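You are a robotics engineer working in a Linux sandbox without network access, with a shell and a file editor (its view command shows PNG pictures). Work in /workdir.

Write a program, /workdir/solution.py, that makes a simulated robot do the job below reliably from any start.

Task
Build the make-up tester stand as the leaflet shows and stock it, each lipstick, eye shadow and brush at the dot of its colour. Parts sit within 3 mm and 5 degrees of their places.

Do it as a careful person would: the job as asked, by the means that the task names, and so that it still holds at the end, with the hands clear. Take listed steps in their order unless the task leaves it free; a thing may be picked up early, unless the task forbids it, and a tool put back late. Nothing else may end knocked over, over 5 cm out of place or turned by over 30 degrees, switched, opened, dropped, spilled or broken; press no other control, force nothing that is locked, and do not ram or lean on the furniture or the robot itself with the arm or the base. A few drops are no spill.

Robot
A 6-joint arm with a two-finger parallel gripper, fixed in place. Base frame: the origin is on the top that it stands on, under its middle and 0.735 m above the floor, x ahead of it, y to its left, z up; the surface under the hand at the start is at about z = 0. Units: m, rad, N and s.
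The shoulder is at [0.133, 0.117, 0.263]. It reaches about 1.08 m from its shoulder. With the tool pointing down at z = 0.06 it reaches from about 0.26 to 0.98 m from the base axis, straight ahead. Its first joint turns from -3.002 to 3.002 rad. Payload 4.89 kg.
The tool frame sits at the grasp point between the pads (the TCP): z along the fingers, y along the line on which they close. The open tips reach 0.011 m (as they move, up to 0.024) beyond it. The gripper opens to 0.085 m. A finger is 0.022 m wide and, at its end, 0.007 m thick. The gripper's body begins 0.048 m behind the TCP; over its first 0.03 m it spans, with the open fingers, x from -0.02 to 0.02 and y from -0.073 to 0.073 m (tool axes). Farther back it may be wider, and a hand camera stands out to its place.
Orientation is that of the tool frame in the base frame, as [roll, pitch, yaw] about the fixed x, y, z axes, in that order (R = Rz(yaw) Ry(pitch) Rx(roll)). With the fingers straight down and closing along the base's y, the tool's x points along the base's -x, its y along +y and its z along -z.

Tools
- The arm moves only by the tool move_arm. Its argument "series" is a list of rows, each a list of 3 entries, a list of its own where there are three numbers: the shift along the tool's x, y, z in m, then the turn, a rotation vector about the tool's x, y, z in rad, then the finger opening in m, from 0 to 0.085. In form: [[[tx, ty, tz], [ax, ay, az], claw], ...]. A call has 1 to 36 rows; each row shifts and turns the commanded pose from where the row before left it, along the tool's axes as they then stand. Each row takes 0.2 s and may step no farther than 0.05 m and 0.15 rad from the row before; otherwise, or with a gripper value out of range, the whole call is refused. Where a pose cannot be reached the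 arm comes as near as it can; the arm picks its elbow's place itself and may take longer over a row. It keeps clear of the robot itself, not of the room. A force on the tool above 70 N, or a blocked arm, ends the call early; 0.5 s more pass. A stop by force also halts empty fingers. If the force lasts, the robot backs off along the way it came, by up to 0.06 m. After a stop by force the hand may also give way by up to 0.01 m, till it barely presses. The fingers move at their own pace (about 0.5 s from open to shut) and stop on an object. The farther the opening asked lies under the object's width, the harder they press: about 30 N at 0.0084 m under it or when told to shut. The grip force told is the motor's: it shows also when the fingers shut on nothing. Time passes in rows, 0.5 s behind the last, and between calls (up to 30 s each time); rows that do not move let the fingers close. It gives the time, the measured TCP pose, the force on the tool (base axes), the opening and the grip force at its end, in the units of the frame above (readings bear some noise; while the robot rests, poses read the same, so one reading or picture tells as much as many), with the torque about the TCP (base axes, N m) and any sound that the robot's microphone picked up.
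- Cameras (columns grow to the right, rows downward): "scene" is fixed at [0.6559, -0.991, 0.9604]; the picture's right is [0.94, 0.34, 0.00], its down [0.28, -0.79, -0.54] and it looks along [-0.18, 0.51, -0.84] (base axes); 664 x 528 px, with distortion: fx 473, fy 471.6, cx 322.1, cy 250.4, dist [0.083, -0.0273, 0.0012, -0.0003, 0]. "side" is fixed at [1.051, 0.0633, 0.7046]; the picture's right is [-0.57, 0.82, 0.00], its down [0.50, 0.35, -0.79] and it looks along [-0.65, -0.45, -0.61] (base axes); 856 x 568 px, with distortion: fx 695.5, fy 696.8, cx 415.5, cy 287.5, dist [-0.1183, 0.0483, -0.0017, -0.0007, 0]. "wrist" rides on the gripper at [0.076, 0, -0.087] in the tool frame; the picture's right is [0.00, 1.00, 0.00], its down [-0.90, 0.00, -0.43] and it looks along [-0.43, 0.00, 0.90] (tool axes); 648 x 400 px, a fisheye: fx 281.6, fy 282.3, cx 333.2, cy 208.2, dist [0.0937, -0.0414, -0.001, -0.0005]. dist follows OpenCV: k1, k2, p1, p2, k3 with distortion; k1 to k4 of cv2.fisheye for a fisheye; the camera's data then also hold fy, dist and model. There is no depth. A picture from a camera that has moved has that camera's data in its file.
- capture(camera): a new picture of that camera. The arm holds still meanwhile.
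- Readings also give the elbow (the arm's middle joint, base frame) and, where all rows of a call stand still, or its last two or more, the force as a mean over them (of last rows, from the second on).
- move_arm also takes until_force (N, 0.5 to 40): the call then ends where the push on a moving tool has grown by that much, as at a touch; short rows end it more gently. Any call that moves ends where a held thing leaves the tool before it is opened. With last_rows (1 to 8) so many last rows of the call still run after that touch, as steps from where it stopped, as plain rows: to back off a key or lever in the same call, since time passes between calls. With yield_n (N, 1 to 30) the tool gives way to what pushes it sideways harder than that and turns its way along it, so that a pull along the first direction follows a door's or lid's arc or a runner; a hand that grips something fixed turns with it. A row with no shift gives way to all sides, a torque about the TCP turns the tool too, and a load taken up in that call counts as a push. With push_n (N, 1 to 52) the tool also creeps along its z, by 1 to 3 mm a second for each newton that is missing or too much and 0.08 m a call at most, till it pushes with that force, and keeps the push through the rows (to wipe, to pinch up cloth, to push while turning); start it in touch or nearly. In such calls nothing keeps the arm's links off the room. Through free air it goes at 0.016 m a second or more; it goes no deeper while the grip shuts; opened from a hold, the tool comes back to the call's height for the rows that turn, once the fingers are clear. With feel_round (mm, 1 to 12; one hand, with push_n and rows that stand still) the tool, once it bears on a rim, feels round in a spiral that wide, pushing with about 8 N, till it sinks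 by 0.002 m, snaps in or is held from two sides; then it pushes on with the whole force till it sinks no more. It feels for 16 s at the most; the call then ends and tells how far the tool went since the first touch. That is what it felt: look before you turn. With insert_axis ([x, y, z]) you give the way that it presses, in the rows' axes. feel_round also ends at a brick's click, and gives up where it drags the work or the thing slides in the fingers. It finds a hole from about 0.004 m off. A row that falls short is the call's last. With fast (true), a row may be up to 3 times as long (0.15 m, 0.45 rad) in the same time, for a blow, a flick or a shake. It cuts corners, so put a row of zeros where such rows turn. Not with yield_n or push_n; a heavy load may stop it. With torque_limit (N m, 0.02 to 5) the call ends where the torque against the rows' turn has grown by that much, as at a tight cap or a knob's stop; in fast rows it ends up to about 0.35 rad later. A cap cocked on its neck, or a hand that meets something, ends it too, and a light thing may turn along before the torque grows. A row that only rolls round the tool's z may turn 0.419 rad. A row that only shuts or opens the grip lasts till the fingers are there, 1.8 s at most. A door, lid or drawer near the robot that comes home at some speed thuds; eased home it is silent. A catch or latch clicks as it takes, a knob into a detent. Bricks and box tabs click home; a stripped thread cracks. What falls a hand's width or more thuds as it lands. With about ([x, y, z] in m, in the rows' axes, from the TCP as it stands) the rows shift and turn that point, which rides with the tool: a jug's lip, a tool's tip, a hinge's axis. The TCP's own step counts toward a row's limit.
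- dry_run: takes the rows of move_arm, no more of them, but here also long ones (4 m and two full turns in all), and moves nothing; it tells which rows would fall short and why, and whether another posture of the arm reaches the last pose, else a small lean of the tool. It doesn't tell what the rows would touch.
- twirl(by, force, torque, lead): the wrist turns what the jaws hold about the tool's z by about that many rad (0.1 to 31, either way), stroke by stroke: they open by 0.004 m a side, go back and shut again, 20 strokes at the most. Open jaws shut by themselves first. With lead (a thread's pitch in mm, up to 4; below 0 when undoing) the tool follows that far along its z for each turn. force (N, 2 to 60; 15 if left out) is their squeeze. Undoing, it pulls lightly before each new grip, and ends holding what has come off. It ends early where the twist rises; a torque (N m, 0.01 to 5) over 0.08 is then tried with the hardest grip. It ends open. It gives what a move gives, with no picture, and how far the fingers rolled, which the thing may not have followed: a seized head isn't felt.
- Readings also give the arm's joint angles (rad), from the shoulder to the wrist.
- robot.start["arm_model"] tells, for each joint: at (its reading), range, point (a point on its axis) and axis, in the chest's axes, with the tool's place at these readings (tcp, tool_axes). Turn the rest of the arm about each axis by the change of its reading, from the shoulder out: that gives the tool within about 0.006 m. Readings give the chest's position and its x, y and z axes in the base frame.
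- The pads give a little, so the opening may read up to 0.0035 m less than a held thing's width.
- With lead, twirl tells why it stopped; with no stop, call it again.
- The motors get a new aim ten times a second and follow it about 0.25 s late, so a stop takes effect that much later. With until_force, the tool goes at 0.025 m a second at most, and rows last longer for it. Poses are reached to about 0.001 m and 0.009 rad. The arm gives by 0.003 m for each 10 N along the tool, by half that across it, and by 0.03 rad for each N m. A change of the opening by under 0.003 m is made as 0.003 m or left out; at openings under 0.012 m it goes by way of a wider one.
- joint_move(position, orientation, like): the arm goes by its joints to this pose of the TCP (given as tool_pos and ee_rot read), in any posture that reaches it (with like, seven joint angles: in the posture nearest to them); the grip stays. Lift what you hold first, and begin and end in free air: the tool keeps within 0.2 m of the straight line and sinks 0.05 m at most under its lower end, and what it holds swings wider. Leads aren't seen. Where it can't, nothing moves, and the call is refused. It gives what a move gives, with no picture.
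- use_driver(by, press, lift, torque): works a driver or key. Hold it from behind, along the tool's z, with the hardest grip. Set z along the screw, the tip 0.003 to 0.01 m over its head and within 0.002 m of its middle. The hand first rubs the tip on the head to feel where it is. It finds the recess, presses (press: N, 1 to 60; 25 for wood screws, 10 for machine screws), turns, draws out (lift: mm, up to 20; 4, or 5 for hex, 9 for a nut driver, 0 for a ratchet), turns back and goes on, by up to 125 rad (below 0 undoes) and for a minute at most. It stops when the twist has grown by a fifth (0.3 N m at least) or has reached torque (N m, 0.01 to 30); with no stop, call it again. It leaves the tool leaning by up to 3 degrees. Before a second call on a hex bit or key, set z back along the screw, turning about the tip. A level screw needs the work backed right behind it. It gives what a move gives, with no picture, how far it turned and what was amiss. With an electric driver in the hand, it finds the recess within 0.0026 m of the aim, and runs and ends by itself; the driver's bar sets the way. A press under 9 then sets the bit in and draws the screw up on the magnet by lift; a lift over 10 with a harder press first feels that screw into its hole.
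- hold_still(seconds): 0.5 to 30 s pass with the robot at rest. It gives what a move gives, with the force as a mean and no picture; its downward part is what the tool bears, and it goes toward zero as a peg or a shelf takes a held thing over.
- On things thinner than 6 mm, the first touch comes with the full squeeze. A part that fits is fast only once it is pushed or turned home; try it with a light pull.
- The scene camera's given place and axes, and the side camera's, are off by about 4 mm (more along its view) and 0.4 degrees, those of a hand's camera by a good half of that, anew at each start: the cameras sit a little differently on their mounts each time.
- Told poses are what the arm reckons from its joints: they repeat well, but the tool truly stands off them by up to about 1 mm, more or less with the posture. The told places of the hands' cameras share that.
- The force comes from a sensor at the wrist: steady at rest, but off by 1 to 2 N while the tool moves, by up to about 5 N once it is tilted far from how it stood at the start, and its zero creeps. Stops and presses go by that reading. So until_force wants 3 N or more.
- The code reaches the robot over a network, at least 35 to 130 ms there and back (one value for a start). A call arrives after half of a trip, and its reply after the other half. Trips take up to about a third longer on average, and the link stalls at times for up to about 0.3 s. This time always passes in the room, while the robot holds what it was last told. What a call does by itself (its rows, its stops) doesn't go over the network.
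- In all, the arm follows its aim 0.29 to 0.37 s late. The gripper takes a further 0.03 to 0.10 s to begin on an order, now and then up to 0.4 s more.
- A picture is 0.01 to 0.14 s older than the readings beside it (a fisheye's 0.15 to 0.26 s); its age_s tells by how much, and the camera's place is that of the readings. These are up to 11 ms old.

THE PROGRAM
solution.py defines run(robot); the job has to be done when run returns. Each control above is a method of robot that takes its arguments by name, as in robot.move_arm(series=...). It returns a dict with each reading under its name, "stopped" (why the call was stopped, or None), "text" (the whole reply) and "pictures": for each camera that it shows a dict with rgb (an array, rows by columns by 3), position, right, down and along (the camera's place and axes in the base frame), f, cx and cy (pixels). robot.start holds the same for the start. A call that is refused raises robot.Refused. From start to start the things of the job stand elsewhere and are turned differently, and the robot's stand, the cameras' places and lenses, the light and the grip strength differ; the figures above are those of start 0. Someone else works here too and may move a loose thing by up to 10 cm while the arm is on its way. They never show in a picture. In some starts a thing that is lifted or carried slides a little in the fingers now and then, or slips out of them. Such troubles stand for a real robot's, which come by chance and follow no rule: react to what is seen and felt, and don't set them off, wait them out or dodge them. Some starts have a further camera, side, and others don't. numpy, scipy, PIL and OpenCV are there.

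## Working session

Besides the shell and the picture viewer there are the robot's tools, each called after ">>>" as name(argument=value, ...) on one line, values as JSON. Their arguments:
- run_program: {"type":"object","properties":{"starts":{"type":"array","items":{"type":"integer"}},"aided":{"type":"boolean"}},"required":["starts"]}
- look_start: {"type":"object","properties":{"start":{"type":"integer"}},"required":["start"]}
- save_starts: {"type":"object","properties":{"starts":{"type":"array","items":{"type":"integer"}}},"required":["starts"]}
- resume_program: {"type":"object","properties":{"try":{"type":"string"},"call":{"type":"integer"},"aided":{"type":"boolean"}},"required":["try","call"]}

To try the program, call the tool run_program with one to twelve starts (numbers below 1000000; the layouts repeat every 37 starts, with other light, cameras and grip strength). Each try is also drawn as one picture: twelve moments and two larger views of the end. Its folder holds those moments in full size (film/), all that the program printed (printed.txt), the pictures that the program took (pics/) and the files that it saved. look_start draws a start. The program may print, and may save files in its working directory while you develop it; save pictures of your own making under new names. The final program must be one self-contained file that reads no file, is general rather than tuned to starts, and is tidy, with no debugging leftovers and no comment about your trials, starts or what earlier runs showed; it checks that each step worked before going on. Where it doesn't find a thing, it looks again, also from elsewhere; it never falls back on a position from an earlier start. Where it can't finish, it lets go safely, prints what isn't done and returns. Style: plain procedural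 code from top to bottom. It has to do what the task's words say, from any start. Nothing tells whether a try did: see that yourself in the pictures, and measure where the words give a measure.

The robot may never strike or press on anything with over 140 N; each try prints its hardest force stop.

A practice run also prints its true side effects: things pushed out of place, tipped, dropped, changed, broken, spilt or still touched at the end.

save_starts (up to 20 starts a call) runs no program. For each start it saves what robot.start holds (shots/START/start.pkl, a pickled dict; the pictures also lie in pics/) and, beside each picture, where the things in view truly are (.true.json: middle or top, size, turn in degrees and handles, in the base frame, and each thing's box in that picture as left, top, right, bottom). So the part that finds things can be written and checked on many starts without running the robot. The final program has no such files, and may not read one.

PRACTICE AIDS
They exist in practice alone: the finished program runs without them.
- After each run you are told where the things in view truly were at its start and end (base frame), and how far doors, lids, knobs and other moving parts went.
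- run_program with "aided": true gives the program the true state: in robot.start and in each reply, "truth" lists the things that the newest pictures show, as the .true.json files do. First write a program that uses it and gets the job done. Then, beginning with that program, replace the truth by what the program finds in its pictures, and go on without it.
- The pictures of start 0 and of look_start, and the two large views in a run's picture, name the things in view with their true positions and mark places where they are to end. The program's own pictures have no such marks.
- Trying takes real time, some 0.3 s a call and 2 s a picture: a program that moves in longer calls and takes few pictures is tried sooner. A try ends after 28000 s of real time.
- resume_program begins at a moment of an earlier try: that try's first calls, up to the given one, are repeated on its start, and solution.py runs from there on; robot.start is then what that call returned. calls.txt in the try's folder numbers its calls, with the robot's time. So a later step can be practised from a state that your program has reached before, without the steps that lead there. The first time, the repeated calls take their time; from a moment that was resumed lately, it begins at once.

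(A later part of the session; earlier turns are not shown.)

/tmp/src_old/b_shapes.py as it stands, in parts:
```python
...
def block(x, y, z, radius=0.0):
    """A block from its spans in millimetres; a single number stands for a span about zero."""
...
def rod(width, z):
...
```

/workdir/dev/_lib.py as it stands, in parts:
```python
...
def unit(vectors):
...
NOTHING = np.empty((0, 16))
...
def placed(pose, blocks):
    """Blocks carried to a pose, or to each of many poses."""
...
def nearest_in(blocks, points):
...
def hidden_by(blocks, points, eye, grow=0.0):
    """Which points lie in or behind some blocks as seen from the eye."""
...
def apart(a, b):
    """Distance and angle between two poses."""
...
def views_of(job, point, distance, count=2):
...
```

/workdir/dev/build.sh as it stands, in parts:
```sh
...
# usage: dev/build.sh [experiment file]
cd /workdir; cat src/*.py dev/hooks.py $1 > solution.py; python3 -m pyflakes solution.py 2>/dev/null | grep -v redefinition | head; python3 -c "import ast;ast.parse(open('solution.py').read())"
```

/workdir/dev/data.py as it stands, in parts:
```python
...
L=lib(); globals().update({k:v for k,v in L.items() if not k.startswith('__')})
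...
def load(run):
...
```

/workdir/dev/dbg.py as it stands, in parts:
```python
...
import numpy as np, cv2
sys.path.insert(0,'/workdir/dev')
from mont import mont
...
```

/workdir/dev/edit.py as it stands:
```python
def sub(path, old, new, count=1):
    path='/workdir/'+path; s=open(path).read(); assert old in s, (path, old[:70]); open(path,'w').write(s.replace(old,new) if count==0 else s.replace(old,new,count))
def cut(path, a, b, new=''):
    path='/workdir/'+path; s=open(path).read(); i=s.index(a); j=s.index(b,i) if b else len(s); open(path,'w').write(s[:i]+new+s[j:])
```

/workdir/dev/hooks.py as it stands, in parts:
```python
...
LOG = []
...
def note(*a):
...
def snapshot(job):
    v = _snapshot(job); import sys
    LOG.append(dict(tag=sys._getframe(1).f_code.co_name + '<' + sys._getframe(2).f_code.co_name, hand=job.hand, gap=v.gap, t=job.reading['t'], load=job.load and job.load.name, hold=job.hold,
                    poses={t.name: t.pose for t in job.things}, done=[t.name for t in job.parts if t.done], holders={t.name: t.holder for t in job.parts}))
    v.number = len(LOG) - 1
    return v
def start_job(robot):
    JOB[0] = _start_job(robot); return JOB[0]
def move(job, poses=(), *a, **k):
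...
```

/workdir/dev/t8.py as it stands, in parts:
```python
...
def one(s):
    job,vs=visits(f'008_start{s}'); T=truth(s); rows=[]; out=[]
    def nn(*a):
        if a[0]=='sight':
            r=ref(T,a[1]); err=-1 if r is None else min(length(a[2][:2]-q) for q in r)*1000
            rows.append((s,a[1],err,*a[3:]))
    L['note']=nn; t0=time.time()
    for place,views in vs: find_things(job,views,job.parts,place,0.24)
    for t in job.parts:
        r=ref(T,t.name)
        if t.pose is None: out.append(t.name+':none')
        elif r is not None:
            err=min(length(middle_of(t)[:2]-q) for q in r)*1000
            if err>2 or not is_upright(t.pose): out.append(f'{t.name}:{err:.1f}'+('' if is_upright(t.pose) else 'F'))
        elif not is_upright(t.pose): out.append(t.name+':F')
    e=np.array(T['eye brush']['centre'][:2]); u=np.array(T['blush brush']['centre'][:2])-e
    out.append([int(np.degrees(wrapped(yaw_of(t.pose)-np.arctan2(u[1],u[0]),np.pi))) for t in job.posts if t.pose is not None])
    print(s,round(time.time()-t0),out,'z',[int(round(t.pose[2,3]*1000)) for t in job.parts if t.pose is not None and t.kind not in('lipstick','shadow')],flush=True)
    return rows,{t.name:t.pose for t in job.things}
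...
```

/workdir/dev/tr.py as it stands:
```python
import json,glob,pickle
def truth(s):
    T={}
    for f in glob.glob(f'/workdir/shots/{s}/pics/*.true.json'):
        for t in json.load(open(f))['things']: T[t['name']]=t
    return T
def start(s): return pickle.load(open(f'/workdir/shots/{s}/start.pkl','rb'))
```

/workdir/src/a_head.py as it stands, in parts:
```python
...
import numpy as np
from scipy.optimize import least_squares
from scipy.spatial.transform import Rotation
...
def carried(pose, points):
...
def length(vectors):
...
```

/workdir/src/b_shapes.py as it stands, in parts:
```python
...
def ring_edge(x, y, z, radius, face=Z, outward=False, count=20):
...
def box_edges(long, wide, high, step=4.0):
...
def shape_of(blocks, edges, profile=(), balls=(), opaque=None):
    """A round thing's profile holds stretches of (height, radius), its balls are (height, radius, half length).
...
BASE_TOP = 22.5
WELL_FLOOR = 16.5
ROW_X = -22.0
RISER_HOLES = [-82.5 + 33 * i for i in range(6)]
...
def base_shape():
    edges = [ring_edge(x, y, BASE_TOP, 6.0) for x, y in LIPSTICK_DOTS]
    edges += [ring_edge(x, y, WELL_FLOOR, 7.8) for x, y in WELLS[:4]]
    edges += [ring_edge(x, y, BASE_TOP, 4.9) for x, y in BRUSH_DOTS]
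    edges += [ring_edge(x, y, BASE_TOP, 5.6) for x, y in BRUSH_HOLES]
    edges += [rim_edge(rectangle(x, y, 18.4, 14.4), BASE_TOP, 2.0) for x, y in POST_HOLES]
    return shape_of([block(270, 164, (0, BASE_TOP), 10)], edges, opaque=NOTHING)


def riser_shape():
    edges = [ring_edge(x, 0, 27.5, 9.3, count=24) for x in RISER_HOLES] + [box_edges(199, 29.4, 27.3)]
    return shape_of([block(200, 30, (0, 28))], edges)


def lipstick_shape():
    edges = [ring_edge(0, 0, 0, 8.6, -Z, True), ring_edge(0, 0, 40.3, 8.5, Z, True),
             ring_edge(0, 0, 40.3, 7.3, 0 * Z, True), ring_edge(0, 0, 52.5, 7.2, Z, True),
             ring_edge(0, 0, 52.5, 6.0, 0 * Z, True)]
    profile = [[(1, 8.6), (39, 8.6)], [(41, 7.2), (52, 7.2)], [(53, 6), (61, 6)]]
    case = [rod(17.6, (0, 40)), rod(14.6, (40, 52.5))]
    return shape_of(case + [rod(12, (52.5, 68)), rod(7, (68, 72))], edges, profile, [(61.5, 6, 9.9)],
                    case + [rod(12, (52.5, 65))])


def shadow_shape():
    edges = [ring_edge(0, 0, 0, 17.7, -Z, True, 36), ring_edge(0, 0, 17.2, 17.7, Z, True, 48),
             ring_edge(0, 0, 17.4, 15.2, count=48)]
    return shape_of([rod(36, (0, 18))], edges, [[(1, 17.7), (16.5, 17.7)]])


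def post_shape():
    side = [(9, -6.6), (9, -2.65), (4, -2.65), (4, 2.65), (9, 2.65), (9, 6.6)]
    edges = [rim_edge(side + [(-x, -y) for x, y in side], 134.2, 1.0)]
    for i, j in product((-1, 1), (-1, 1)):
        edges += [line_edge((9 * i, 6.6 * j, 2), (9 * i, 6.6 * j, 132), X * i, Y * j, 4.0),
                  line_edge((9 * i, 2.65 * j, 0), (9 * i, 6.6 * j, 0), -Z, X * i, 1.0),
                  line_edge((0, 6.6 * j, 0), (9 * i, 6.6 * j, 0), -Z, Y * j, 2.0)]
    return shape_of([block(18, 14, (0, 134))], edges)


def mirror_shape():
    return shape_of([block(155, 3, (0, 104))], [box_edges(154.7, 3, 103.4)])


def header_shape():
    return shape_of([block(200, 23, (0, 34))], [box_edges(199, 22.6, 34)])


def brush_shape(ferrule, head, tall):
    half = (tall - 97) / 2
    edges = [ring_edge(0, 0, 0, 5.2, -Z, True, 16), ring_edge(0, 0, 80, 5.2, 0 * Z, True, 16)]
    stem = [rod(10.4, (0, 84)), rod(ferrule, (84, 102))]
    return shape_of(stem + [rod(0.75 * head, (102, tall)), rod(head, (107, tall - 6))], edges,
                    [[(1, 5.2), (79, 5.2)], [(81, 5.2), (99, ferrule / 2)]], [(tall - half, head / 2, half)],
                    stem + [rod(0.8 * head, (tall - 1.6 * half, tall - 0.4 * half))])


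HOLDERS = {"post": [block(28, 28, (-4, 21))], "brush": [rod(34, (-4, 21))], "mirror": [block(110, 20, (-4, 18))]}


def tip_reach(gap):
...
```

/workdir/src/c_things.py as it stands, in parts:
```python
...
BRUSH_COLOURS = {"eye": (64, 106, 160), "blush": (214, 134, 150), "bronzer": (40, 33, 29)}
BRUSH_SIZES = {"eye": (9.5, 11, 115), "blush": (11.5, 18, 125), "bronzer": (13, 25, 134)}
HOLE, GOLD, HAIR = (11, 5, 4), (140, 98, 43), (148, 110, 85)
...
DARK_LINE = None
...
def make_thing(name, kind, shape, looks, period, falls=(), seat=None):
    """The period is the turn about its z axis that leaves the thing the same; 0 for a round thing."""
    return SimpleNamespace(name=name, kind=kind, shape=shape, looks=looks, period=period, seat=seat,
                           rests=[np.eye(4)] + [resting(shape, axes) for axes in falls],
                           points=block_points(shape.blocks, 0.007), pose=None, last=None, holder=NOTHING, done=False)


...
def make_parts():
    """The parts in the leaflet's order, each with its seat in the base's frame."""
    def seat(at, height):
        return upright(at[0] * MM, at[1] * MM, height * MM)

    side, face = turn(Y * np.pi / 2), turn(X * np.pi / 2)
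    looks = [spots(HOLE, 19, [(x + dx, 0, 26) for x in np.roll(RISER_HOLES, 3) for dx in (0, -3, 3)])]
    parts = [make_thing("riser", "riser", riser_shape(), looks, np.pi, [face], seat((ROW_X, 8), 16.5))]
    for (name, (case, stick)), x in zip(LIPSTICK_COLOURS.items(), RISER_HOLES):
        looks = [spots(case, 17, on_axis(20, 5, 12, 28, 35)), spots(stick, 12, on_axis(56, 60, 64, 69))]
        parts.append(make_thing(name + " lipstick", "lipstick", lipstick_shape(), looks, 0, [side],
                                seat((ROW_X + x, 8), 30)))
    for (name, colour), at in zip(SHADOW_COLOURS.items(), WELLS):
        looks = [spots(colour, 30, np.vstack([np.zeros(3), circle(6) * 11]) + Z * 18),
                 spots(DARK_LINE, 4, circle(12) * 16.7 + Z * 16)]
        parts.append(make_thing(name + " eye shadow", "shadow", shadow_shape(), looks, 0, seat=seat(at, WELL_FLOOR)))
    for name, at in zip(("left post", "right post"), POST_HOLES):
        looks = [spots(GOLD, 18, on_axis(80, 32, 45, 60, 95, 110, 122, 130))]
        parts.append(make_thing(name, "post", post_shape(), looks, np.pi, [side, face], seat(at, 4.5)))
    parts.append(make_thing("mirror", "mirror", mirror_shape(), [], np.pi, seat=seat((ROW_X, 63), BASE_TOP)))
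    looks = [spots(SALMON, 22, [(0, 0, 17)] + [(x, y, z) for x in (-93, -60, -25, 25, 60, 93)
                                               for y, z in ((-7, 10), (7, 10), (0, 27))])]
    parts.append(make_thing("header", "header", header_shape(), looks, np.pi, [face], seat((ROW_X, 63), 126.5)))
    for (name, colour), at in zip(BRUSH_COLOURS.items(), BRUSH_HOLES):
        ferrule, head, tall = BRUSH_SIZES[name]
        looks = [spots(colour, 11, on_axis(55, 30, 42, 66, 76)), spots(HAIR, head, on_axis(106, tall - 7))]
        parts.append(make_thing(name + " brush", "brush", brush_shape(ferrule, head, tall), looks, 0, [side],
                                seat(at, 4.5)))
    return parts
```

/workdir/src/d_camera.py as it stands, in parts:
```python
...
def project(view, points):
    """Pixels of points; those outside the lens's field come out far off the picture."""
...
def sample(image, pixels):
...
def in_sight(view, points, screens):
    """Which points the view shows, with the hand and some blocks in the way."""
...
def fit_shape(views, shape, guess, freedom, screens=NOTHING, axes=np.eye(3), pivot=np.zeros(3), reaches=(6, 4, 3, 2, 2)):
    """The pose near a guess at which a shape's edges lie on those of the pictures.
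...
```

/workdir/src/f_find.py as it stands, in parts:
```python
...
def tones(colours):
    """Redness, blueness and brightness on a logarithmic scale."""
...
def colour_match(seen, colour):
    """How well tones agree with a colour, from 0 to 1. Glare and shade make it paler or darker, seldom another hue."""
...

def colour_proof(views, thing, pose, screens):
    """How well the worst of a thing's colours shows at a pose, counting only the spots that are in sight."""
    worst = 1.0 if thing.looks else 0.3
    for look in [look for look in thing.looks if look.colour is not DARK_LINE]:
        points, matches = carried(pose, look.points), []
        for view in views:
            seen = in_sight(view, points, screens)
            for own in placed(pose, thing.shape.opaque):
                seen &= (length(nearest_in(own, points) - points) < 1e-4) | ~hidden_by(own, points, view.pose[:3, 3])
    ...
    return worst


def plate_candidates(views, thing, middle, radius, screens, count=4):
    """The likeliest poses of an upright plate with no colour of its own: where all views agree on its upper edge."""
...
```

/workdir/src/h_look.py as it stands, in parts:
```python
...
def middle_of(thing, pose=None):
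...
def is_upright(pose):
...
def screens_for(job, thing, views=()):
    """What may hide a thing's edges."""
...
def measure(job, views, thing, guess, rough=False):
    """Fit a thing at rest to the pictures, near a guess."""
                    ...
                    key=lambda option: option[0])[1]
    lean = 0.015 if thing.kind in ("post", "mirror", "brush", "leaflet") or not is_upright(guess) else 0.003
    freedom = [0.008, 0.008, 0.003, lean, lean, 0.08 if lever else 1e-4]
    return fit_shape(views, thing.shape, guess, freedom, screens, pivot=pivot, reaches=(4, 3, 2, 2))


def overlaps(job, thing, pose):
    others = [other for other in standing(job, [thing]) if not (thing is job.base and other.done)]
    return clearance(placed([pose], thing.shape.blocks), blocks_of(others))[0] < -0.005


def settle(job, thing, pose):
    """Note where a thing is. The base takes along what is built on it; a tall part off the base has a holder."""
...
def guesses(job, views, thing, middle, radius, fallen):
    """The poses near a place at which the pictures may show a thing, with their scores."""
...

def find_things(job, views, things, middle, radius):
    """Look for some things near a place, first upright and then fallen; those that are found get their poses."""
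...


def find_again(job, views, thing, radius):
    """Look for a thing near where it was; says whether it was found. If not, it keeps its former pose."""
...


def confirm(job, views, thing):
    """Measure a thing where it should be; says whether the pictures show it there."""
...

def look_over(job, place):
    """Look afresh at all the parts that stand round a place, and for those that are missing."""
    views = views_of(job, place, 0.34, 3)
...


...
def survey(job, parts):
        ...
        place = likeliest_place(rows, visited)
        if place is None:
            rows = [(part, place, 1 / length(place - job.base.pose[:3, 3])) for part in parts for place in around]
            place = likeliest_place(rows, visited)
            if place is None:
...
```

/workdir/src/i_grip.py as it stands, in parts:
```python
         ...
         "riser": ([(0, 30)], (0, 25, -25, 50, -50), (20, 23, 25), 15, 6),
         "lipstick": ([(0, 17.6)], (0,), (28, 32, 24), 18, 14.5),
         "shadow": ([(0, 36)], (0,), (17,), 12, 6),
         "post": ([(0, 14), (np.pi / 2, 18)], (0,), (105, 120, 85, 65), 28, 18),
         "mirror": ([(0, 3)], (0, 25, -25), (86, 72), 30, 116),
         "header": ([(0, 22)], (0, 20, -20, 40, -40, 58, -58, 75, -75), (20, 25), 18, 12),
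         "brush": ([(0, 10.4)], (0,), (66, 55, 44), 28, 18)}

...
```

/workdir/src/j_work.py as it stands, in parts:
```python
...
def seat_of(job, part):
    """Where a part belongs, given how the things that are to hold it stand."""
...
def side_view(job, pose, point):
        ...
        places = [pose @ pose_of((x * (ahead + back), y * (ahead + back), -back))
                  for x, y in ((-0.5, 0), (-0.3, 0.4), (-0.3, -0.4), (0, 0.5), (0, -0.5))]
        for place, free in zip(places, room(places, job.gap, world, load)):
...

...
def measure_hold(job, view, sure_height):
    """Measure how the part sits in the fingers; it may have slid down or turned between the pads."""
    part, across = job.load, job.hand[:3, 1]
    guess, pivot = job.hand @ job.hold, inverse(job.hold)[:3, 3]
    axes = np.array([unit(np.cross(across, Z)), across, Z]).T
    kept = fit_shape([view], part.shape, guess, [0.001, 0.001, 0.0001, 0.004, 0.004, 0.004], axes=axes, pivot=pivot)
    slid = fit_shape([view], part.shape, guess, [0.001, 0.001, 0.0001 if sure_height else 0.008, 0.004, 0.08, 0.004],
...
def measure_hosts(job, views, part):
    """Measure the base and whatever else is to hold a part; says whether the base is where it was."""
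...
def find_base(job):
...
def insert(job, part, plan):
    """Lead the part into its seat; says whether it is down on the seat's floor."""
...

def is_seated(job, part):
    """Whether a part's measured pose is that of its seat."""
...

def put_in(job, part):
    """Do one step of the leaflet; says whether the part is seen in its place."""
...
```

```bash
cd /workdir; cat > /tmp/e.py <<'E'
import sys; sys.path.insert(0,'/workdir/dev')
from edit import *
f='src/b_shapes.py'
sub(f,"ring_edge(x, y, BASE_TOP, 6.0)","ring_edge(x, y, BASE_TOP, 6.1)"); sub(f,"BASE_TOP, 4.9)","BASE_TOP, 4.8)"); sub(f,"BASE_TOP, 5.6)","BASE_TOP, 5.4)"); sub(f,"18.4, 14.4)","18.2, 14)")
sub(f,"27.5, 9.3, count=24) for x in RISER_HOLES] + [box_edges(199, 29.4, 27.3)]","27.5, 9.5, count=24) for x in RISER_HOLES] + [box_edges(200, 30, 27.2)]")
cut(f,"def lipstick_shape","def post_shape",'''def lipstick_shape():
    edges = [ring_edge(0, 0, 0, 8.7, -Z, True), ring_edge(0, 0, 40.3, 8.7, Z, True),
             ring_edge(0, 0, 40.3, 7.2, 0 * Z, True), ring_edge(0, 0, 52.4, 7.2, Z, True),
             ring_edge(0, 0, 52.4, 5.8, 0 * Z, True)]
    profile = [[(1, 8.7), (39, 8.7)], [(41, 7.2), (52, 7.2)], [(53, 5.8), (61, 5.8)]]
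    case = [rod(18, (0, 40)), rod(14.6, (40, 52.5))]
    return shape_of(case + [rod(12, (52.5, 68)), rod(7, (68, 72))], edges, profile, [(61.5, 5.8, 10.1)],
                    case + [rod(12, (52.5, 65))])


def shadow_shape():
    edges = [ring_edge(0, 0, 0, 18, -Z, True, 36), ring_edge(0, 0, 17.2, 18, Z, True, 48),
             ring_edge(0, 0, 17.6, 15.2, count=48)]
    return shape_of([rod(36, (0, 18))], edges, [[(1, 18), (16.5, 18)]])


''')
s=open('/workdir/'+f).read()
i=s.index('def post_shape'); j=s.index('def mirror_shape')
s=s[:i]+s[i:j].replace('6.6','6.8').replace('2.65','2.8').replace('134.2','134.7').replace('(0, 134)','(0, 135)')+s[j:]; open('/workdir/'+f,'w').write(s)
cut(f,"def mirror_shape","HOLDERS =",'''def mirror_shape():
    return shape_of([block(154, 4, (0, 103))], [box_edges(154, 3.6, 103)])


def header_shape():
    return shape_of([block(200, 23, (0, 31))], [box_edges(200, 23, 30.8)])


def brush_shape(ferrule, head, half, tall):
    """A handle, a ferrule that widens to this width, and a head of this width and half length."""
    edges = [ring_edge(0, 0, 0, 5.1, -Z, True, 16), ring_edge(0, 0, 81.2, 5.1, 0 * Z, True, 16),
             ring_edge(0, 0, 101.5, ferrule / 2, 0 * Z, True, 16)]
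    profile = [[(1, 5.1), (80, 5.1)], [(82, 5.1), (100.5, ferrule / 2)],
               [(102.5, ferrule / 2 + 0.2), (tall - half - 3, 0.465 * head)]]
    stem = [rod(10.3, (0, 84)), rod(ferrule, (84, 102))]
    return shape_of(stem + [rod(0.75 * head, (102, tall)), rod(head, (107, tall - 6))], edges, profile,
                    [(tall - half, head / 2, half)], stem + [rod(0.8 * head, (tall - 1.6 * half, tall - 0.4 * half))])


''')
f='src/c_things.py'
sub(f,'{"eye": (9.5, 11, 115), "blush": (11.5, 18, 125), "bronzer": (13, 25, 134)}','{"eye": (10, 10.4, 6.4, 114.5), "blush": (12.4, 17.6, 10, 125), "bronzer": (14.4, 24.6, 14, 134)}')
sub(f,"ferrule, head, tall = BRUSH_SIZES[name]","_, head, _, tall = size = BRUSH_SIZES[name]")
sub(f,'''brush_shape(ferrule, head, tall), looks, 0, [side],
                                seat(at, 4.5)))''','''brush_shape(*size), looks, 0, [side], seat(at, 5)))''')
sub(f,"seat((ROW_X, 63), 126.5)","seat((ROW_X, 63), 128)"); sub(f,"[(0, 0, 17)] + [(x, y, z)","[(0, 0, 16)] + [(x, y, z)"); sub(f,"(0, 27))","(0, 25))")
sub(f,"holder=NOTHING, done=False)","holder=NOTHING,\n                           shades=None, done=False)")
sub(f,"seat((ROW_X, 8), 16.5)","seat((ROW_X, 8), 16.8)"); sub(f,"seat=seat(at, WELL_FLOOR)","seat=seat(at, 17)"); sub(f,"[side, face], seat(at, 4.5)","[side, face], seat(at, 4.8)")
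f='src/i_grip.py'
sub(f,'[(0, 17.6)]','[(0, 18)]'); sub(f,'"mirror": ([(0, 3)]','"mirror": ([(0, 4)]'); sub(f,'([(0, 22)], (0, 20, -20, 40, -40, 58, -58, 75, -75), (20, 25), 18, 12)','([(0, 23)], (0, 20, -20, 40, -40, 58, -58, 75, -75), (20, 25), 18, 11)')
sub(f,"(0, 10.4)","(0, 10.3)"); sub(f,"(86, 72), 30, 116)","(86, 72), 30, 117)")
# ---- colours
cut('src/f_find.py','def colour_proof','def plate_candidates','''def painted(thing):
    return [look for look in thing.looks if look.colour is not DARK_LINE]


def tones_shown(views, thing, pose, screens):
    """For each of a thing's colours, the tones of those of its spots that are in sight at a pose."""
    shown = []
    for look in painted(thing):
        points, found = carried(pose, look.points), []
        for view in views:
            seen = in_sight(view, points, screens)
            for own in placed(pose, thing.shape.opaque):
                seen &= (length(nearest_in(own, points) - points) < 1e-4) | ~hidden_by(own, points, view.pose[:3, 3])
            found.append(sample(view.tones, project(view, points[seen])))
        shown.append(np.vstack(found))
    return shown


def colour_proof(views, thing, pose, screens):
    """How well the worst of a thing's colours shows at a pose."""
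    pairs = zip(tones_shown(views, thing, pose, screens), painted(thing))
    return min([(colour_match(seen, look.colour).sum() + 0.5) / (len(seen) + 0.5) for seen, look in pairs], default=0.3)


''')
cut('src/h_look.py','def find_things','def find_again','''def twins(a, b):
    """Whether two things differ in their colours at most."""
    return a is b or a.kind == b.kind != "brush"


def sort_by_colour(things):
    """Deal out the places of the lipsticks, and those of the eye shadows, so that the colours agree best in all."""
    for kind in ("lipstick", "shadow"):
        group = [thing for thing in things if thing.kind == kind]
        found = [(thing.pose, thing.shades) for thing in group if thing.pose is not None]
        if found:
            costs = [[np.nansum(((shades - tones([look.colour for look in painted(thing)])) * (1, 1, 0.4)) ** 2)
                      for thing in group] for _, shades in found]
            note("costs", kind, np.array(costs))
            for thing in group:
                thing.pose = None
            for i, j in zip(*linear_sum_assignment(costs)):
                group[j].pose, group[j].shades = found[i]
                group[j].last = group[j].pose


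def find_things(job, views, things, middle, radius):
    """Look for some things near a place, first upright and then fallen; those that are found get their poses."""
    missing = [thing for thing in things if thing.pose is None]
    for fallen in (False, True) if views else ():
        sightings = []
        for thing in [thing for thing in missing if thing.pose is None]:
            screens = screens_for(job, thing, views)
            for score, guess in guesses(job, views, thing, middle, radius, fallen):
                if score > 0.12 and not overlaps(job, thing, guess):
                    fit = measure(job, views, thing, guess, rough=True)
                    proof = colour_proof(views, thing, fit.pose, screens)
                    note("sight", thing.name, middle_of(thing, fit.pose), fit.pose[2, 2], score, proof, fit.share, fit.support)
                    if fit.share > (0.48 if fallen else 0.4) and fit.support > 0.25 and proof > 0.25:
                        sightings.append((fit.support * fit.share * proof, thing, fit.pose))
        for _, seen, pose in sorted(sightings, key=lambda sighting: -sighting[0]):
            thing = next((t for t in [seen] + missing if t.pose is None and twins(t, seen)), None)
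            if thing is not None and not overlaps(job, thing, pose):
                settle(job, thing, pose)
                shown = tones_shown(views, thing, pose, screens_for(job, thing, views))
                thing.shades = np.array([np.median(t, 0) if len(t) else np.full(3, np.nan) for t in shown])
    sort_by_colour(missing)


''')
sub('src/h_look.py','''            if place is None:
                return
''','''            if place is None:
                break
''')
sub('src/h_look.py','''        look_over(job, place)''','''        look_over(job, place)
    sort_by_colour(parts)''')
sub('src/a_head.py','import least_squares','import least_squares, linear_sum_assignment')
# ---- one view says nothing about height and lean
cut('src/h_look.py','    lean = 0.015 if','def overlaps','''    lean = 0.015 if thing.kind in ("post", "mirror", "brush", "leaflet") or not is_upright(guess) else 0.003
    rise, lean = (0.003, lean) if len(views) > 1 else (2e-5, 2e-4)
    freedom = [0.008, 0.008, rise, lean, lean, 0.08 if lever else 1e-4]
    return fit_shape(views, thing.shape, guess, freedom, screens, pivot=pivot, reaches=(4, 3, 2, 2))


''')
sub('src/j_work.py','((-0.5, 0), (-0.3, 0.4), (-0.3, -0.4), (0, 0.5), (0, -0.5))','((-0.3, 0.4), (-0.3, -0.4), (0, 0.5), (0, -0.5), (-0.5, 0))')
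sub('dev/t8.py',"    for t in job.parts:\n        r=ref","""    sort_by_colour(job.parts)
    for kind in('lipstick','shadow'):
        G=[t for t in job.parts if t.kind==kind and t.pose is not None]; C=np.array([[np.nansum(((a.shades-tones([l.colour for l in painted(b)]))*(1,1,.4))**2) for b in G] for a in G])
        N=np.array([[np.nansum(((tones([l.colour for l in painted(a)])-tones([l.colour for l in painted(b)]))*(1,1,.4))**2) for b in G] for a in G])
        M=(C+C.T-np.diag(C)-np.diag(C)[:,None])/(2*N+1e-9)+np.eye(len(G))*9; i,j=np.unravel_index(M.argmin(),M.shape); out.append(f'{G[i].name[:4]}/{G[j].name[:4]} {M.min():.2f}')
    for t in job.parts:
        r=ref""")
E
python3 /tmp/e.py; python3 dev/t8.py | cut -c1-260
```

```text
1 8 ['red /brow 0.65', 'blue/teal 0.59', 'pink lipstick:2.2F', 'mirror:3.0', [1, 0]] z [4, 4, 4, 3, 4, 4, 4, 4]
0 10 ['beig/oran 0.57', 'teal/gree 0.74', 'mirror:2.2', [0, 0]] z [4, 4, 4, 2, 5, 4, 4, 5]
7 8 ['oran/beig 0.64', 'teal/gree 0.74', [0, 1]] z [4, 4, 4, 4, 5, 3, 4, 5]
12 9 ['beig/oran 0.70', 'blue/teal 0.77', [0, 0]] z [4, 4, 4, 3, 5, 3, 4, 4]
4 8 ['oran/red  0.94', 'blue/teal 0.91', [0, 0]] z [4, 4, 3, 4, 5, 5, 4, 4]
3 9 ['oran/red  0.86', 'blue/teal 1.14', [-1, -1]] z [4, 4, 3, 3, 5, 3, 4, 4]
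9 8 ['red /brow 0.64', 'blue/teal 0.68', [0, -1]] z [3, 3, 3, 4, 5, 4, 4, 3]
24 8 ['oran/red  0.71', 'yell/grey 0.78', 'brown lipstick:39.5', 'mirror:2.2', [0, 0]] z [4, 4, 5, 3, 5, 3, 4, 4]
33 9 ['oran/red  0.73', 'blue/teal 0.64', 'mirror:2.3', [0, 0]] z [3, 3, 3, 3, 4, 3, 4, 4]
5 8 ['red /brow 0.88', 'blue/teal 0.86', [0, 0]] z [4, 3, 3, 3, 5, 4, 4, 4]
15 8 ['oran/red  0.52', 'teal/gree 0.71', 'brown lipstick:2.1', [0, -2]] z [4, 4, 4, 4, 5, 4, 4, 4]
[[2.19, -0.0, 0.5, 0.35, 0.66, 0.65], [2.24, -0.0, 0.38, 0.35, 0.66, 0.65], [711.86, -0.0, 0.29, 0.15, 0.42, 0.14], [829.15, -0.0, 0.28, 0.1, 0.42, 0.14], [605.06, 0.0, 0.38, 0.69, 0.39, 0.16]]
riser 11 true score/proof/share/count min [0.58 0.54 0.85 0.75] med [0.71 0.81 0.88 0.87]
   false top [[1.0, 0.67, 0.84, 0.8, 0.63], [1.0, 0.63, 0.79, 0.75, 0.64], [1.0, 0.6, 0.77, 0.75, 0.74]]
lipstick 65 true score/proof/share/count min [0.2  0.35 0.51 0.51] med [0.6  0.75 0.7  0.7 ]
   false top [[1.0, 0.53, 0.65, 0.76, 0.48], [1.0, 0.53, 0.57, 0.73, 0.73], [1.0, 0.55, 0.58, 0.67, 0.67]]
shadow 55 true score/proof/share/count min [0.55 0.66 0.66 0.42] med [0.74 0.91 0.77 0.75]
   false top [[1.0, 0.54, 0.39, 0.74, 0.57], [1.0, 0.6, 0.33, 0.88, 0.88], [1.0, 0.49, 0.36, 0.7, 0.7]]
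post 54 true score/proof/share/count min [0.27 0.32 0.57 0.45] med [0.45 0.46 0.77 0.75]
   false top [[1.0, 0.22, 0.42, 0.2, 0.2], [1.0, 0.22, 0.42, 0.2, 0.2], [1.0, 0.24, 0.26, 0.3, 0.3]]
mirror 28 true score/proof/share/count min [0.83 0.3  0.54 0.54] med [0.93 0.3  0.66 0.66]
   false top [[1.0, 0.87, 0.3, 0.54, 0.54], [1.0, 0.9, 0.3, 0.44, 0.44], [1.0, 0.81, 0.3, 0.43, 0.43]]
header 28 true score/proof/share/count min [0.29 0.36 0.52 0.48] med [0.48 0.69 0.69 0.69]
brush 33 true score/proof/share/count min [0.29 0.3  0.59 0.57] med [0.44 0.66 0.7  0.7 ]
   false top [[1.0, 0.31, 0.36, 0.41, 0.18], [1.0, 0.26, 0.22, 0.41, 0.41], [1.0, 0.28, 0.32, 0.26, 0.16]]
```

```bash
cd /workdir; cat > /tmp/e.py <<'E'
import sys; sys.path.insert(0,'/workdir/dev')
from edit import *
cut('src/j_work.py','def is_seated','def put_in','''def sits(job, views, part):
    """Whether the pictures show a part down in its seat; if so, its pose is noted."""
    seat, screens = seat_of(job, part), screens_for(job, part)
    fit = fit_shape(views, part.shape, seat, [0.001, 0.001, 0.002, 0.01, 0.01, 0.01 if part.period else 1e-4], screens,
                    reaches=(4, 3, 2, 2))
    off, proof = middle_of(part, fit.pose) - middle_of(part, seat), colour_proof(views, part, fit.pose, screens)
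    note("sits?", part.name, off * 1000, np.degrees(apart(seat, fit.pose)[1]), proof, fit.share, fit.support)
    if fit.share + 0.25 * proof < 0.5 or fit.support < 0.08 or np.abs(off).max() > 0.0025 or apart(seat, fit.pose)[1] > 0.06:
        return False
    settle(job, part, seat)
    return True


def check_seat(job, part, views):
    """Look whether a part sits in its seat, in these views and if need be in new ones; if not, it is no longer done."""
    for distance in (None, 0.22, 0.28):
        views = views_of(job, middle_of(part), distance) if distance else views
        if not measure_hosts(job, views, part):
            find_base(job)
        if sits(job, views, part):
            return True
    part.pose, part.done = part.pose if confirm(job, views, part) else None, False
    return False


''')
sub('src/j_work.py','''    part, across = job.load, job.hand[:3, 1]
''','''    part, across = job.load, job.hand[:3, 1]
    if part.kind == "mirror":
        return
''')
sub('src/h_look.py','fit.share > (0.48 if fallen else 0.4)','fit.share > (0.48 if fallen else 0.44)')
sub('dev/hooks.py','''    v.number = len(LOG) - 1
''','''    v.number = len(LOG) - 1; LOG[-1]['truth'] = T = TRUTH[0]
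    if T and job.load is not None:
        t = [x for x in (T.values() if isinstance(T, dict) else T) if isinstance(x, dict) and x.get('name') in (job.load.name, 'lipstick ' + job.load.name)] or ([T[n] for n in (job.load.name, 'lipstick ' + job.load.name) if n in T] if isinstance(T, dict) else [])
        if t: note('TRUE-hold', (np.array(t[0]['centre']) - carried(job.hand @ job.hold, (job.load.points.min(0) + job.load.points.max(0)) / 2)) * 1000 @ np.array([unit(np.cross(job.hand[:3, 1], Z)), job.hand[:3, 1], Z]).T, {k: v for k, v in t[0].items() if k in ('tilt', 'lean', 'up', 'tilt_deg')})
''')
sub('dev/hooks.py','''def start_job(robot):
''','''TRUTH = [None]
class Spy:
    def __init__(s, r): s.r = r
    def __getattr__(s, k): return getattr(s.r, k)
    def capture(s, **k):
        x = s.r.capture(**k); TRUTH[0] = x.get('truth'); return x
def start_job(robot):
    robot = Spy(robot)
''')
E
python3 /tmp/e.py; python3 - <<'E'
import sys; sys.path.insert(0,'/workdir/dev')
from tr import truth
print(truth(0)['eye brush'])
E
cat > dev/lf.py <<'E'
from data import *
import multiprocessing as mp
def one(run):
    job,D,V=load(run); out=[]
    ii=[i for i,e in enumerate(D['log']) if e['tag'].startswith('view_f') and all(x['poses']['riser'] is None for x in D['log'][:i+1])]
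    N=[float(l.split()[0]) for l in open(f'/workdir/runs/{run}/notes.txt') if 'leaflet [' in l and 'sight' not in l]
    ii=[i for i in ii if D['log'][i]['t']<=N[-1]+.01]
    for a in range(0,len(ii)-1,2):
        last=D['log'][ii[a]]['poses']['leaflet']; job.leaflet.pose=None; rows=[]
        L['note']=lambda *x: rows.append(np.r_[x[2][:2],x[4:]].round(2).tolist()) if x[0]=='sight' else None
        find_things(job,[V[ii[a]],V[ii[a+1]]],[job.leaflet],middle_of(job.leaflet,last),.3)
        out.append((ii[a],job.leaflet.pose is not None,middle_of(job.leaflet,last)[:2].round(2).tolist(),rows[:2]))
    return run,out
for run,out in mp.Pool(2).map(one,[f'008_start{s}' for s in(3,9,24,33,15)],1):
    for o in out: print(run,*o)
E
python3 dev/lf.py
```

```text
{'name': 'eye brush', 'centre': [0.354, -0.797, 0.062], 'size': [0.011, 0.011, 0.115], 'yaw': 88.0, 'tilt': 0, 'foot_top_z': [0.004, 0.119], 'box': [197, 368, 212, 388]}
008_start3 2 True [0.39, 0.23] [[0.4, 0.24, 0.43, 0.46, 0.63, 0.5], [0.4, 0.24, 0.24, 0.15, 0.22, 0.17]]
008_start3 4 True [0.42, 0.29] [[0.42, 0.3, 0.43, 0.44, 0.68, 0.57], [0.42, 0.31, 0.26, 0.21, 0.31, 0.25]]
008_start3 7 True [0.39, 0.23] [[0.42, 0.3, 0.35, 0.38, 0.56, 0.45], [0.28, 0.18, 0.22, 0.21, 0.2, 0.13]]
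008_start3 9 False [0.42, 0.29] []
008_start3 11 True [0.42, 0.29] [[0.42, 0.3, 0.45, 0.89, 0.96, 0.27], [0.43, 0.31, 0.42, 0.36, 0.27, 0.07]]
008_start3 13 False [0.42, 0.29] [[0.42, 0.3, 0.37, 0.65, 0.85, 0.19], [0.42, 0.27, 0.28, 0.35, 0.18, 0.05]]
008_start9 2 False [0.34, 0.18] [[0.34, 0.18, 0.23, 0.22, 0.37, 0.28], [0.15, 0.08, 0.22, 0.22, 0.22, 0.08]]
008_start9 5 False [0.34, 0.18] [[0.15, 0.08, 0.22, 0.22, 0.22, 0.08], [0.16, 0.09, 0.21, 0.21, 0.28, 0.11]]
008_start9 8 False [0.34, 0.18] [[0.13, 0.1, 0.25, 0.9, 0.18, 0.05], [0.34, 0.18, 0.24, 0.22, 0.39, 0.29]]
008_start9 11 True [0.39, 0.33] [[0.39, 0.33, 0.26, 0.27, 0.53, 0.49], [0.39, 0.33, 0.23, 0.27, 0.53, 0.49]]
008_start9 14 True [0.34, 0.18] [[0.38, 0.33, 0.24, 0.21, 0.5, 0.39], [0.39, 0.33, 0.24, 0.28, 0.51, 0.4]]
008_start9 17 False [0.34, 0.18] [[0.39, 0.34, 0.26, 0.21, 0.53, 0.4], [0.47, 0.33, 0.17, 0.1, 0.13, 0.11]]
008_start9 19 False [0.39, 0.33] []
008_start9 21 False [0.39, 0.33] []
008_start9 23 False [0.39, 0.33] [[0.39, 0.34, 0.24, 0.36, 0.57, 0.2], [0.39, 0.32, 0.22, 0.36, 0.3, 0.1]]
008_start9 25 False [0.39, 0.33] [[0.39, 0.34, 0.3, 0.47, 0.47, 0.06], [0.39, 0.33, 0.28, 0.35, 0.38, 0.05]]
008_start9 27 False [0.39, 0.33] [[0.47, 0.25, 0.27, 0.35, 0.0, 0.0], [0.25, 0.22, 0.26, 0.24, 0.37, 0.08]]
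008_start9 29 False [0.39, 0.33] [[0.58, 0.34, 0.24, 0.33, 0.27, 0.09], [0.39, 0.34, 0.22, 0.36, 0.54, 0.17]]
008_start24 2 False [0.34, 0.17] [[0.34, 0.17, 0.29, 0.23, 0.44, 0.33], [0.34, 0.18, 0.27, 0.18, 0.35, 0.27]]
008_start24 5 False [0.34, 0.17] [[0.34, 0.17, 0.29, 0.23, 0.45, 0.34], [0.34, 0.17, 0.28, 0.23, 0.45, 0.34]]
008_start24 8 False [0.34, 0.17] [[0.34, 0.17, 0.28, 0.22, 0.44, 0.34], [0.34, 0.17, 0.26, 0.22, 0.44, 0.33]]
008_start24 11 True [0.4, 0.31] [[0.4, 0.32, 0.34, 0.31, 0.56, 0.53], [0.39, 0.58, 0.21, 0.13, 0.11, 0.06]]
008_start24 14 True [0.34, 0.17] [[0.4, 0.32, 0.36, 0.37, 0.61, 0.5], [0.38, 0.3, 0.31, 0.2, 0.5, 0.41]]
008_start24 17 True [0.34, 0.17] [[0.4, 0.32, 0.38, 0.38, 0.61, 0.48], [0.4, 0.32, 0.36, 0.38, 0.6, 0.47]]
008_start24 19 False [0.4, 0.31] []
008_start24 21 False [0.4, 0.31] []
008_start24 23 True [0.4, 0.31] [[0.4, 0.31, 0.4, 0.4, 0.81, 0.29], [0.4, 0.3, 0.29, 0.42, 0.26, 0.09]]
008_start33 2 True [0.34, 0.17] [[0.33, 0.17, 0.32, 0.35, 0.59, 0.5], [0.33, 0.16, 0.23, 0.22, 0.27, 0.23]]
008_start33 4 True [0.39, 0.32] [[0.39, 0.32, 0.34, 0.34, 0.57, 0.55], [0.39, 0.32, 0.29, 0.34, 0.57, 0.55]]
008_start33 6 False [0.39, 0.32] []
008_start33 8 False [0.39, 0.32] [[0.27, 0.27, 0.33, 0.89, 0.06, 0.01], [0.29, 0.29, 0.33, 0.88, 0.07, 0.01]]
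008_start33 10 False [0.39, 0.32] [[0.39, 0.32, 0.28, 0.4, 0.63, 0.22], [0.39, 0.32, 0.27, 0.38, 0.38, 0.13]]
008_start33 12 False [0.39, 0.32] [[0.39, 0.32, 0.44, 0.45, 0.81, 0.2], [0.38, 0.35, 0.4, 0.33, 0.18, 0.04]]
008_start33 14 True [0.39, 0.32] [[0.39, 0.32, 0.55, 0.86, 0.78, 0.39], [0.39, 0.33, 0.52, 0.65, 0.34, 0.17]]
008_start33 16 True [0.39, 0.32] [[0.39, 0.32, 0.49, 0.64, 0.7, 0.28], [0.39, 0.32, 0.46, 0.61, 0.52, 0.2]]
008_start15 2 True [0.43, -0.12] [[0.42, -0.11, 0.37, 0.28, 0.54, 0.41], [0.79, -0.04, 0.18, 0.1, 0.09, 0.06]]
008_start15 5 True [0.43, -0.12] [[0.42, -0.11, 0.36, 0.29, 0.54, 0.4], [0.41, -0.13, 0.22, 0.2, 0.23, 0.17]]
008_start15 8 True [0.43, -0.12] [[0.42, -0.11, 0.34, 0.27, 0.53, 0.4], [0.43, -0.1, 0.22, 0.15, 0.22, 0.16]]
008_start15 11 True [0.52, -0.08] [[0.51, -0.07, 0.35, 0.27, 0.5, 0.37], [0.49, -0.07, 0.28, 0.2, 0.45, 0.33]]
008_start15 14 True [0.43, -0.12] [[0.51, -0.07, 0.33, 0.32, 0.58, 0.46], [0.51, -0.08, 0.3, 0.32, 0.58, 0.46]]
008_start15 17 True [0.43, -0.12] [[0.51, -0.07, 0.35, 0.31, 0.52, 0.44], [0.53, -0.07, 0.23, 0.07, 0.16, 0.13]]
008_start15 20 True [0.43, -0.12] [[0.51, -0.07, 0.36, 0.29, 0.56, 0.42], [0.52, -0.08, 0.29, 0.2, 0.49, 0.38]]
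008_start15 23 True [0.43, -0.12] [[0.51, -0.07, 0.36, 0.29, 0.56, 0.43], [0.5, -0.11, 0.22, 0.09, 0.19, 0.15]]
008_start15 26 True [0.43, -0.12] [[0.51, -0.07, 0.36, 0.29, 0.57, 0.43], [0.52, -0.08, 0.3, 0.2, 0.5, 0.38]]
008_start15 29 True [0.43, -0.12] [[0.51, -0.08, 0.32, 0.27, 0.55, 0.41], [0.5, -0.11, 0.2, 0.08, 0.19, 0.15]]
008_start15 32 True [0.43, -0.12] [[0.51, -0.08, 0.37, 0.28, 0.55, 0.41], [0.52, -0.08, 0.29, 0.2, 0.49, 0.38]]
008_start15 35 True [0.43, -0.12] [[0.51, -0.08, 0.37, 0.3, 0.6, 0.45], [0.49, -0.1, 0.21, 0.13, 0.2, 0.16]]
008_start15 38 False [0.43, -0.12] []
008_start15 40 False [0.43, -0.12] []
008_start15 42 False [0.43, -0.12] [[0.35, 0.04, 0.22, 0.16, 0.08, 0.02], [0.34, 0.06, 0.21, 0.16, 0.09, 0.02]]
008_start15 44 False [0.43, -0.12] [[0.51, -0.08, 0.4, 0.67, 0.55, 0.08]]
008_start15 46 True [0.43, -0.12] [[0.51, -0.08, 0.49, 0.66, 0.66, 0.32], [0.52, -0.06, 0.44, 0.39, 0.22, 0.11]]
008_start15 48 False [0.43, -0.12] [[0.22, -0.51, 0.16, 0.15, 0.25, 0.09]]
```

```bash
cd /workdir; ls; ls src dev runs; wc -l src/*.py; cat dev/build.sh; cat dev/exp3.py; cat dev/hooks.py
```

```text
dev
pics
runs
shots
solution.py
src
start0
v
dev:
_lib.py
ba.py
ba0.pkl
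bias.py
br.py
build.sh
cam.py
cf.py
col.py
data.py
dbg.py
dims.py
dims2.py
edit.py
exp1.py
exp2.py
exp3.py
exp_common.py
fake.py
foot.py
hdr.py
hooks.py
leaf.pkl
leaf.py
lf.py
lib0.py
ls.py
mont.py
n.sh
np.py
plate.py
post.py
show.py
t1.py
t10.py
t11.py
t12.py
t2.py
t3.py
t4.py
t5.py
t6.py
t7.py
t8.py
t9.py
tr.py
x0.pkl

runs:
003_start0
004_start0
005_start33
006_start33
007_start15
007_start33
007_start4
008_start0
008_start1
008_start12
008_start15
008_start17
008_start24
008_start3
008_start33
008_start4
008_start5
008_start7
008_start9
009_start7
010_start0
010_start12
010_start7
011_start0
011_start7

src:
a_head.py
b_blocks.py
b_shapes.py
c_things.py
d_camera.py
e_arm.py
f_find.py
g_plan.py
h_look.py
i_grip.py
j_work.py
k_leaflet.py
y_start.py
   79 src/a_head.py
  101 src/b_blocks.py
  152 src/b_shapes.py
   89 src/c_things.py
  216 src/d_camera.py
   96 src/e_arm.py
  147 src/f_find.py
  136 src/g_plan.py
  245 src/h_look.py
   89 src/i_grip.py
  265 src/j_work.py
   75 src/k_leaflet.py
   12 src/y_start.py
 1702 total
#!/bin/bash
# usage: dev/build.sh [experiment file]
cd /workdir; cat src/*.py dev/hooks.py $1 > solution.py; python3 -m pyflakes solution.py 2>/dev/null | grep -v redefinition | head; python3 -c "import ast;ast.parse(open('solution.py').read())"
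def run(robot):
    job = start_job(robot)
    try:
        find_from_afar(job, job.leaflet); find_from_afar(job, job.base)
        if in_shoulders_way(job, job.leaflet.pose):
            job.leaflet_home = job.leaflet.pose
            slide_leaflet(job, place_aside)
            note('leaflet', job.leaflet_home[:3, 3], job.leaflet.pose[:3, 3])
        calibrate(job)
        survey(job, job.parts)
        for part in job.parts:
            note("=====", part.name)
            if not put_in(job, part):
                note("FAILED", part.name); break
        if job.leaflet_home is not None and job.load is None:
            slide_leaflet(job, place_back)
    finally:
        save()


import pickle, time as _time
LOG = []
def _r(x):
    if isinstance(x, np.ndarray): return np.round(x, 4).tolist()
    if isinstance(x, (float, np.floating)): return round(float(x), 4)
    return x
JOB = [None]
NOTES = open('notes.txt', 'w')
def note(*a):
    print(f"{JOB[0].reading['t']:6.1f}" if JOB[0] else '', *[_r(x) for x in a], file=NOTES, flush=True)
_snapshot, _start_job, _move = snapshot, start_job, move
def snapshot(job):
    v = _snapshot(job); import sys
    LOG.append(dict(tag=sys._getframe(1).f_code.co_name + '<' + sys._getframe(2).f_code.co_name, hand=job.hand, gap=v.gap, t=job.reading['t'], load=job.load and job.load.name, hold=job.hold,
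                    poses={t.name: t.pose for t in job.things}, done=[t.name for t in job.parts if t.done], holders={t.name: t.holder for t in job.parts}))
    v.number = len(LOG) - 1; LOG[-1]['truth'] = T = TRUTH[0]
    if T and job.load is not None:
        t = [x for x in (T.values() if isinstance(T, dict) else T) if isinstance(x, dict) and x.get('name') in (job.load.name, 'lipstick ' + job.load.name)] or ([T[n] for n in (job.load.name, 'lipstick ' + job.load.name) if n in T] if isinstance(T, dict) else [])
        if t: note('TRUE-hold', (np.array(t[0]['centre']) - carried(job.hand @ job.hold, (job.load.points.min(0) + job.load.points.max(0)) / 2)) * 1000 @ np.array([unit(np.cross(job.hand[:3, 1], Z)), job.hand[:3, 1], Z]).T, {k: v for k, v in t[0].items() if k in ('tilt', 'lean', 'up', 'tilt_deg')})
    return v
TRUTH = [None]
class Spy:
    def __init__(s, r): s.r = r
    def __getattr__(s, k): return getattr(s.r, k)
    def capture(s, **k):
        x = s.r.capture(**k); TRUTH[0] = x.get('truth'); return x
def start_job(robot):
    robot = Spy(robot)
    JOB[0] = _start_job(robot); return JOB[0]
def move(job, poses=(), *a, **k):
    stop = _move(job, poses, *a, **k)
    if stop and 'until_force' not in k and 'push_n' not in k: note('STOPPED', stop)
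    elif len(poses) and not stop and 'push_n' not in k and apart(job.hand, poses[-1])[0] > 0.003: note('SHORT', apart(job.hand, poses[-1]), job.reading['joint angles'], job.reading['text'][:200].replace('\n', ' '))
    return stop
def save():
    job = JOB[0]
    pickle.dump(dict(log=LOG, mount=job.mount, poses={t.name: t.pose for t in job.things}), open('log.pkl', 'wb'))
```

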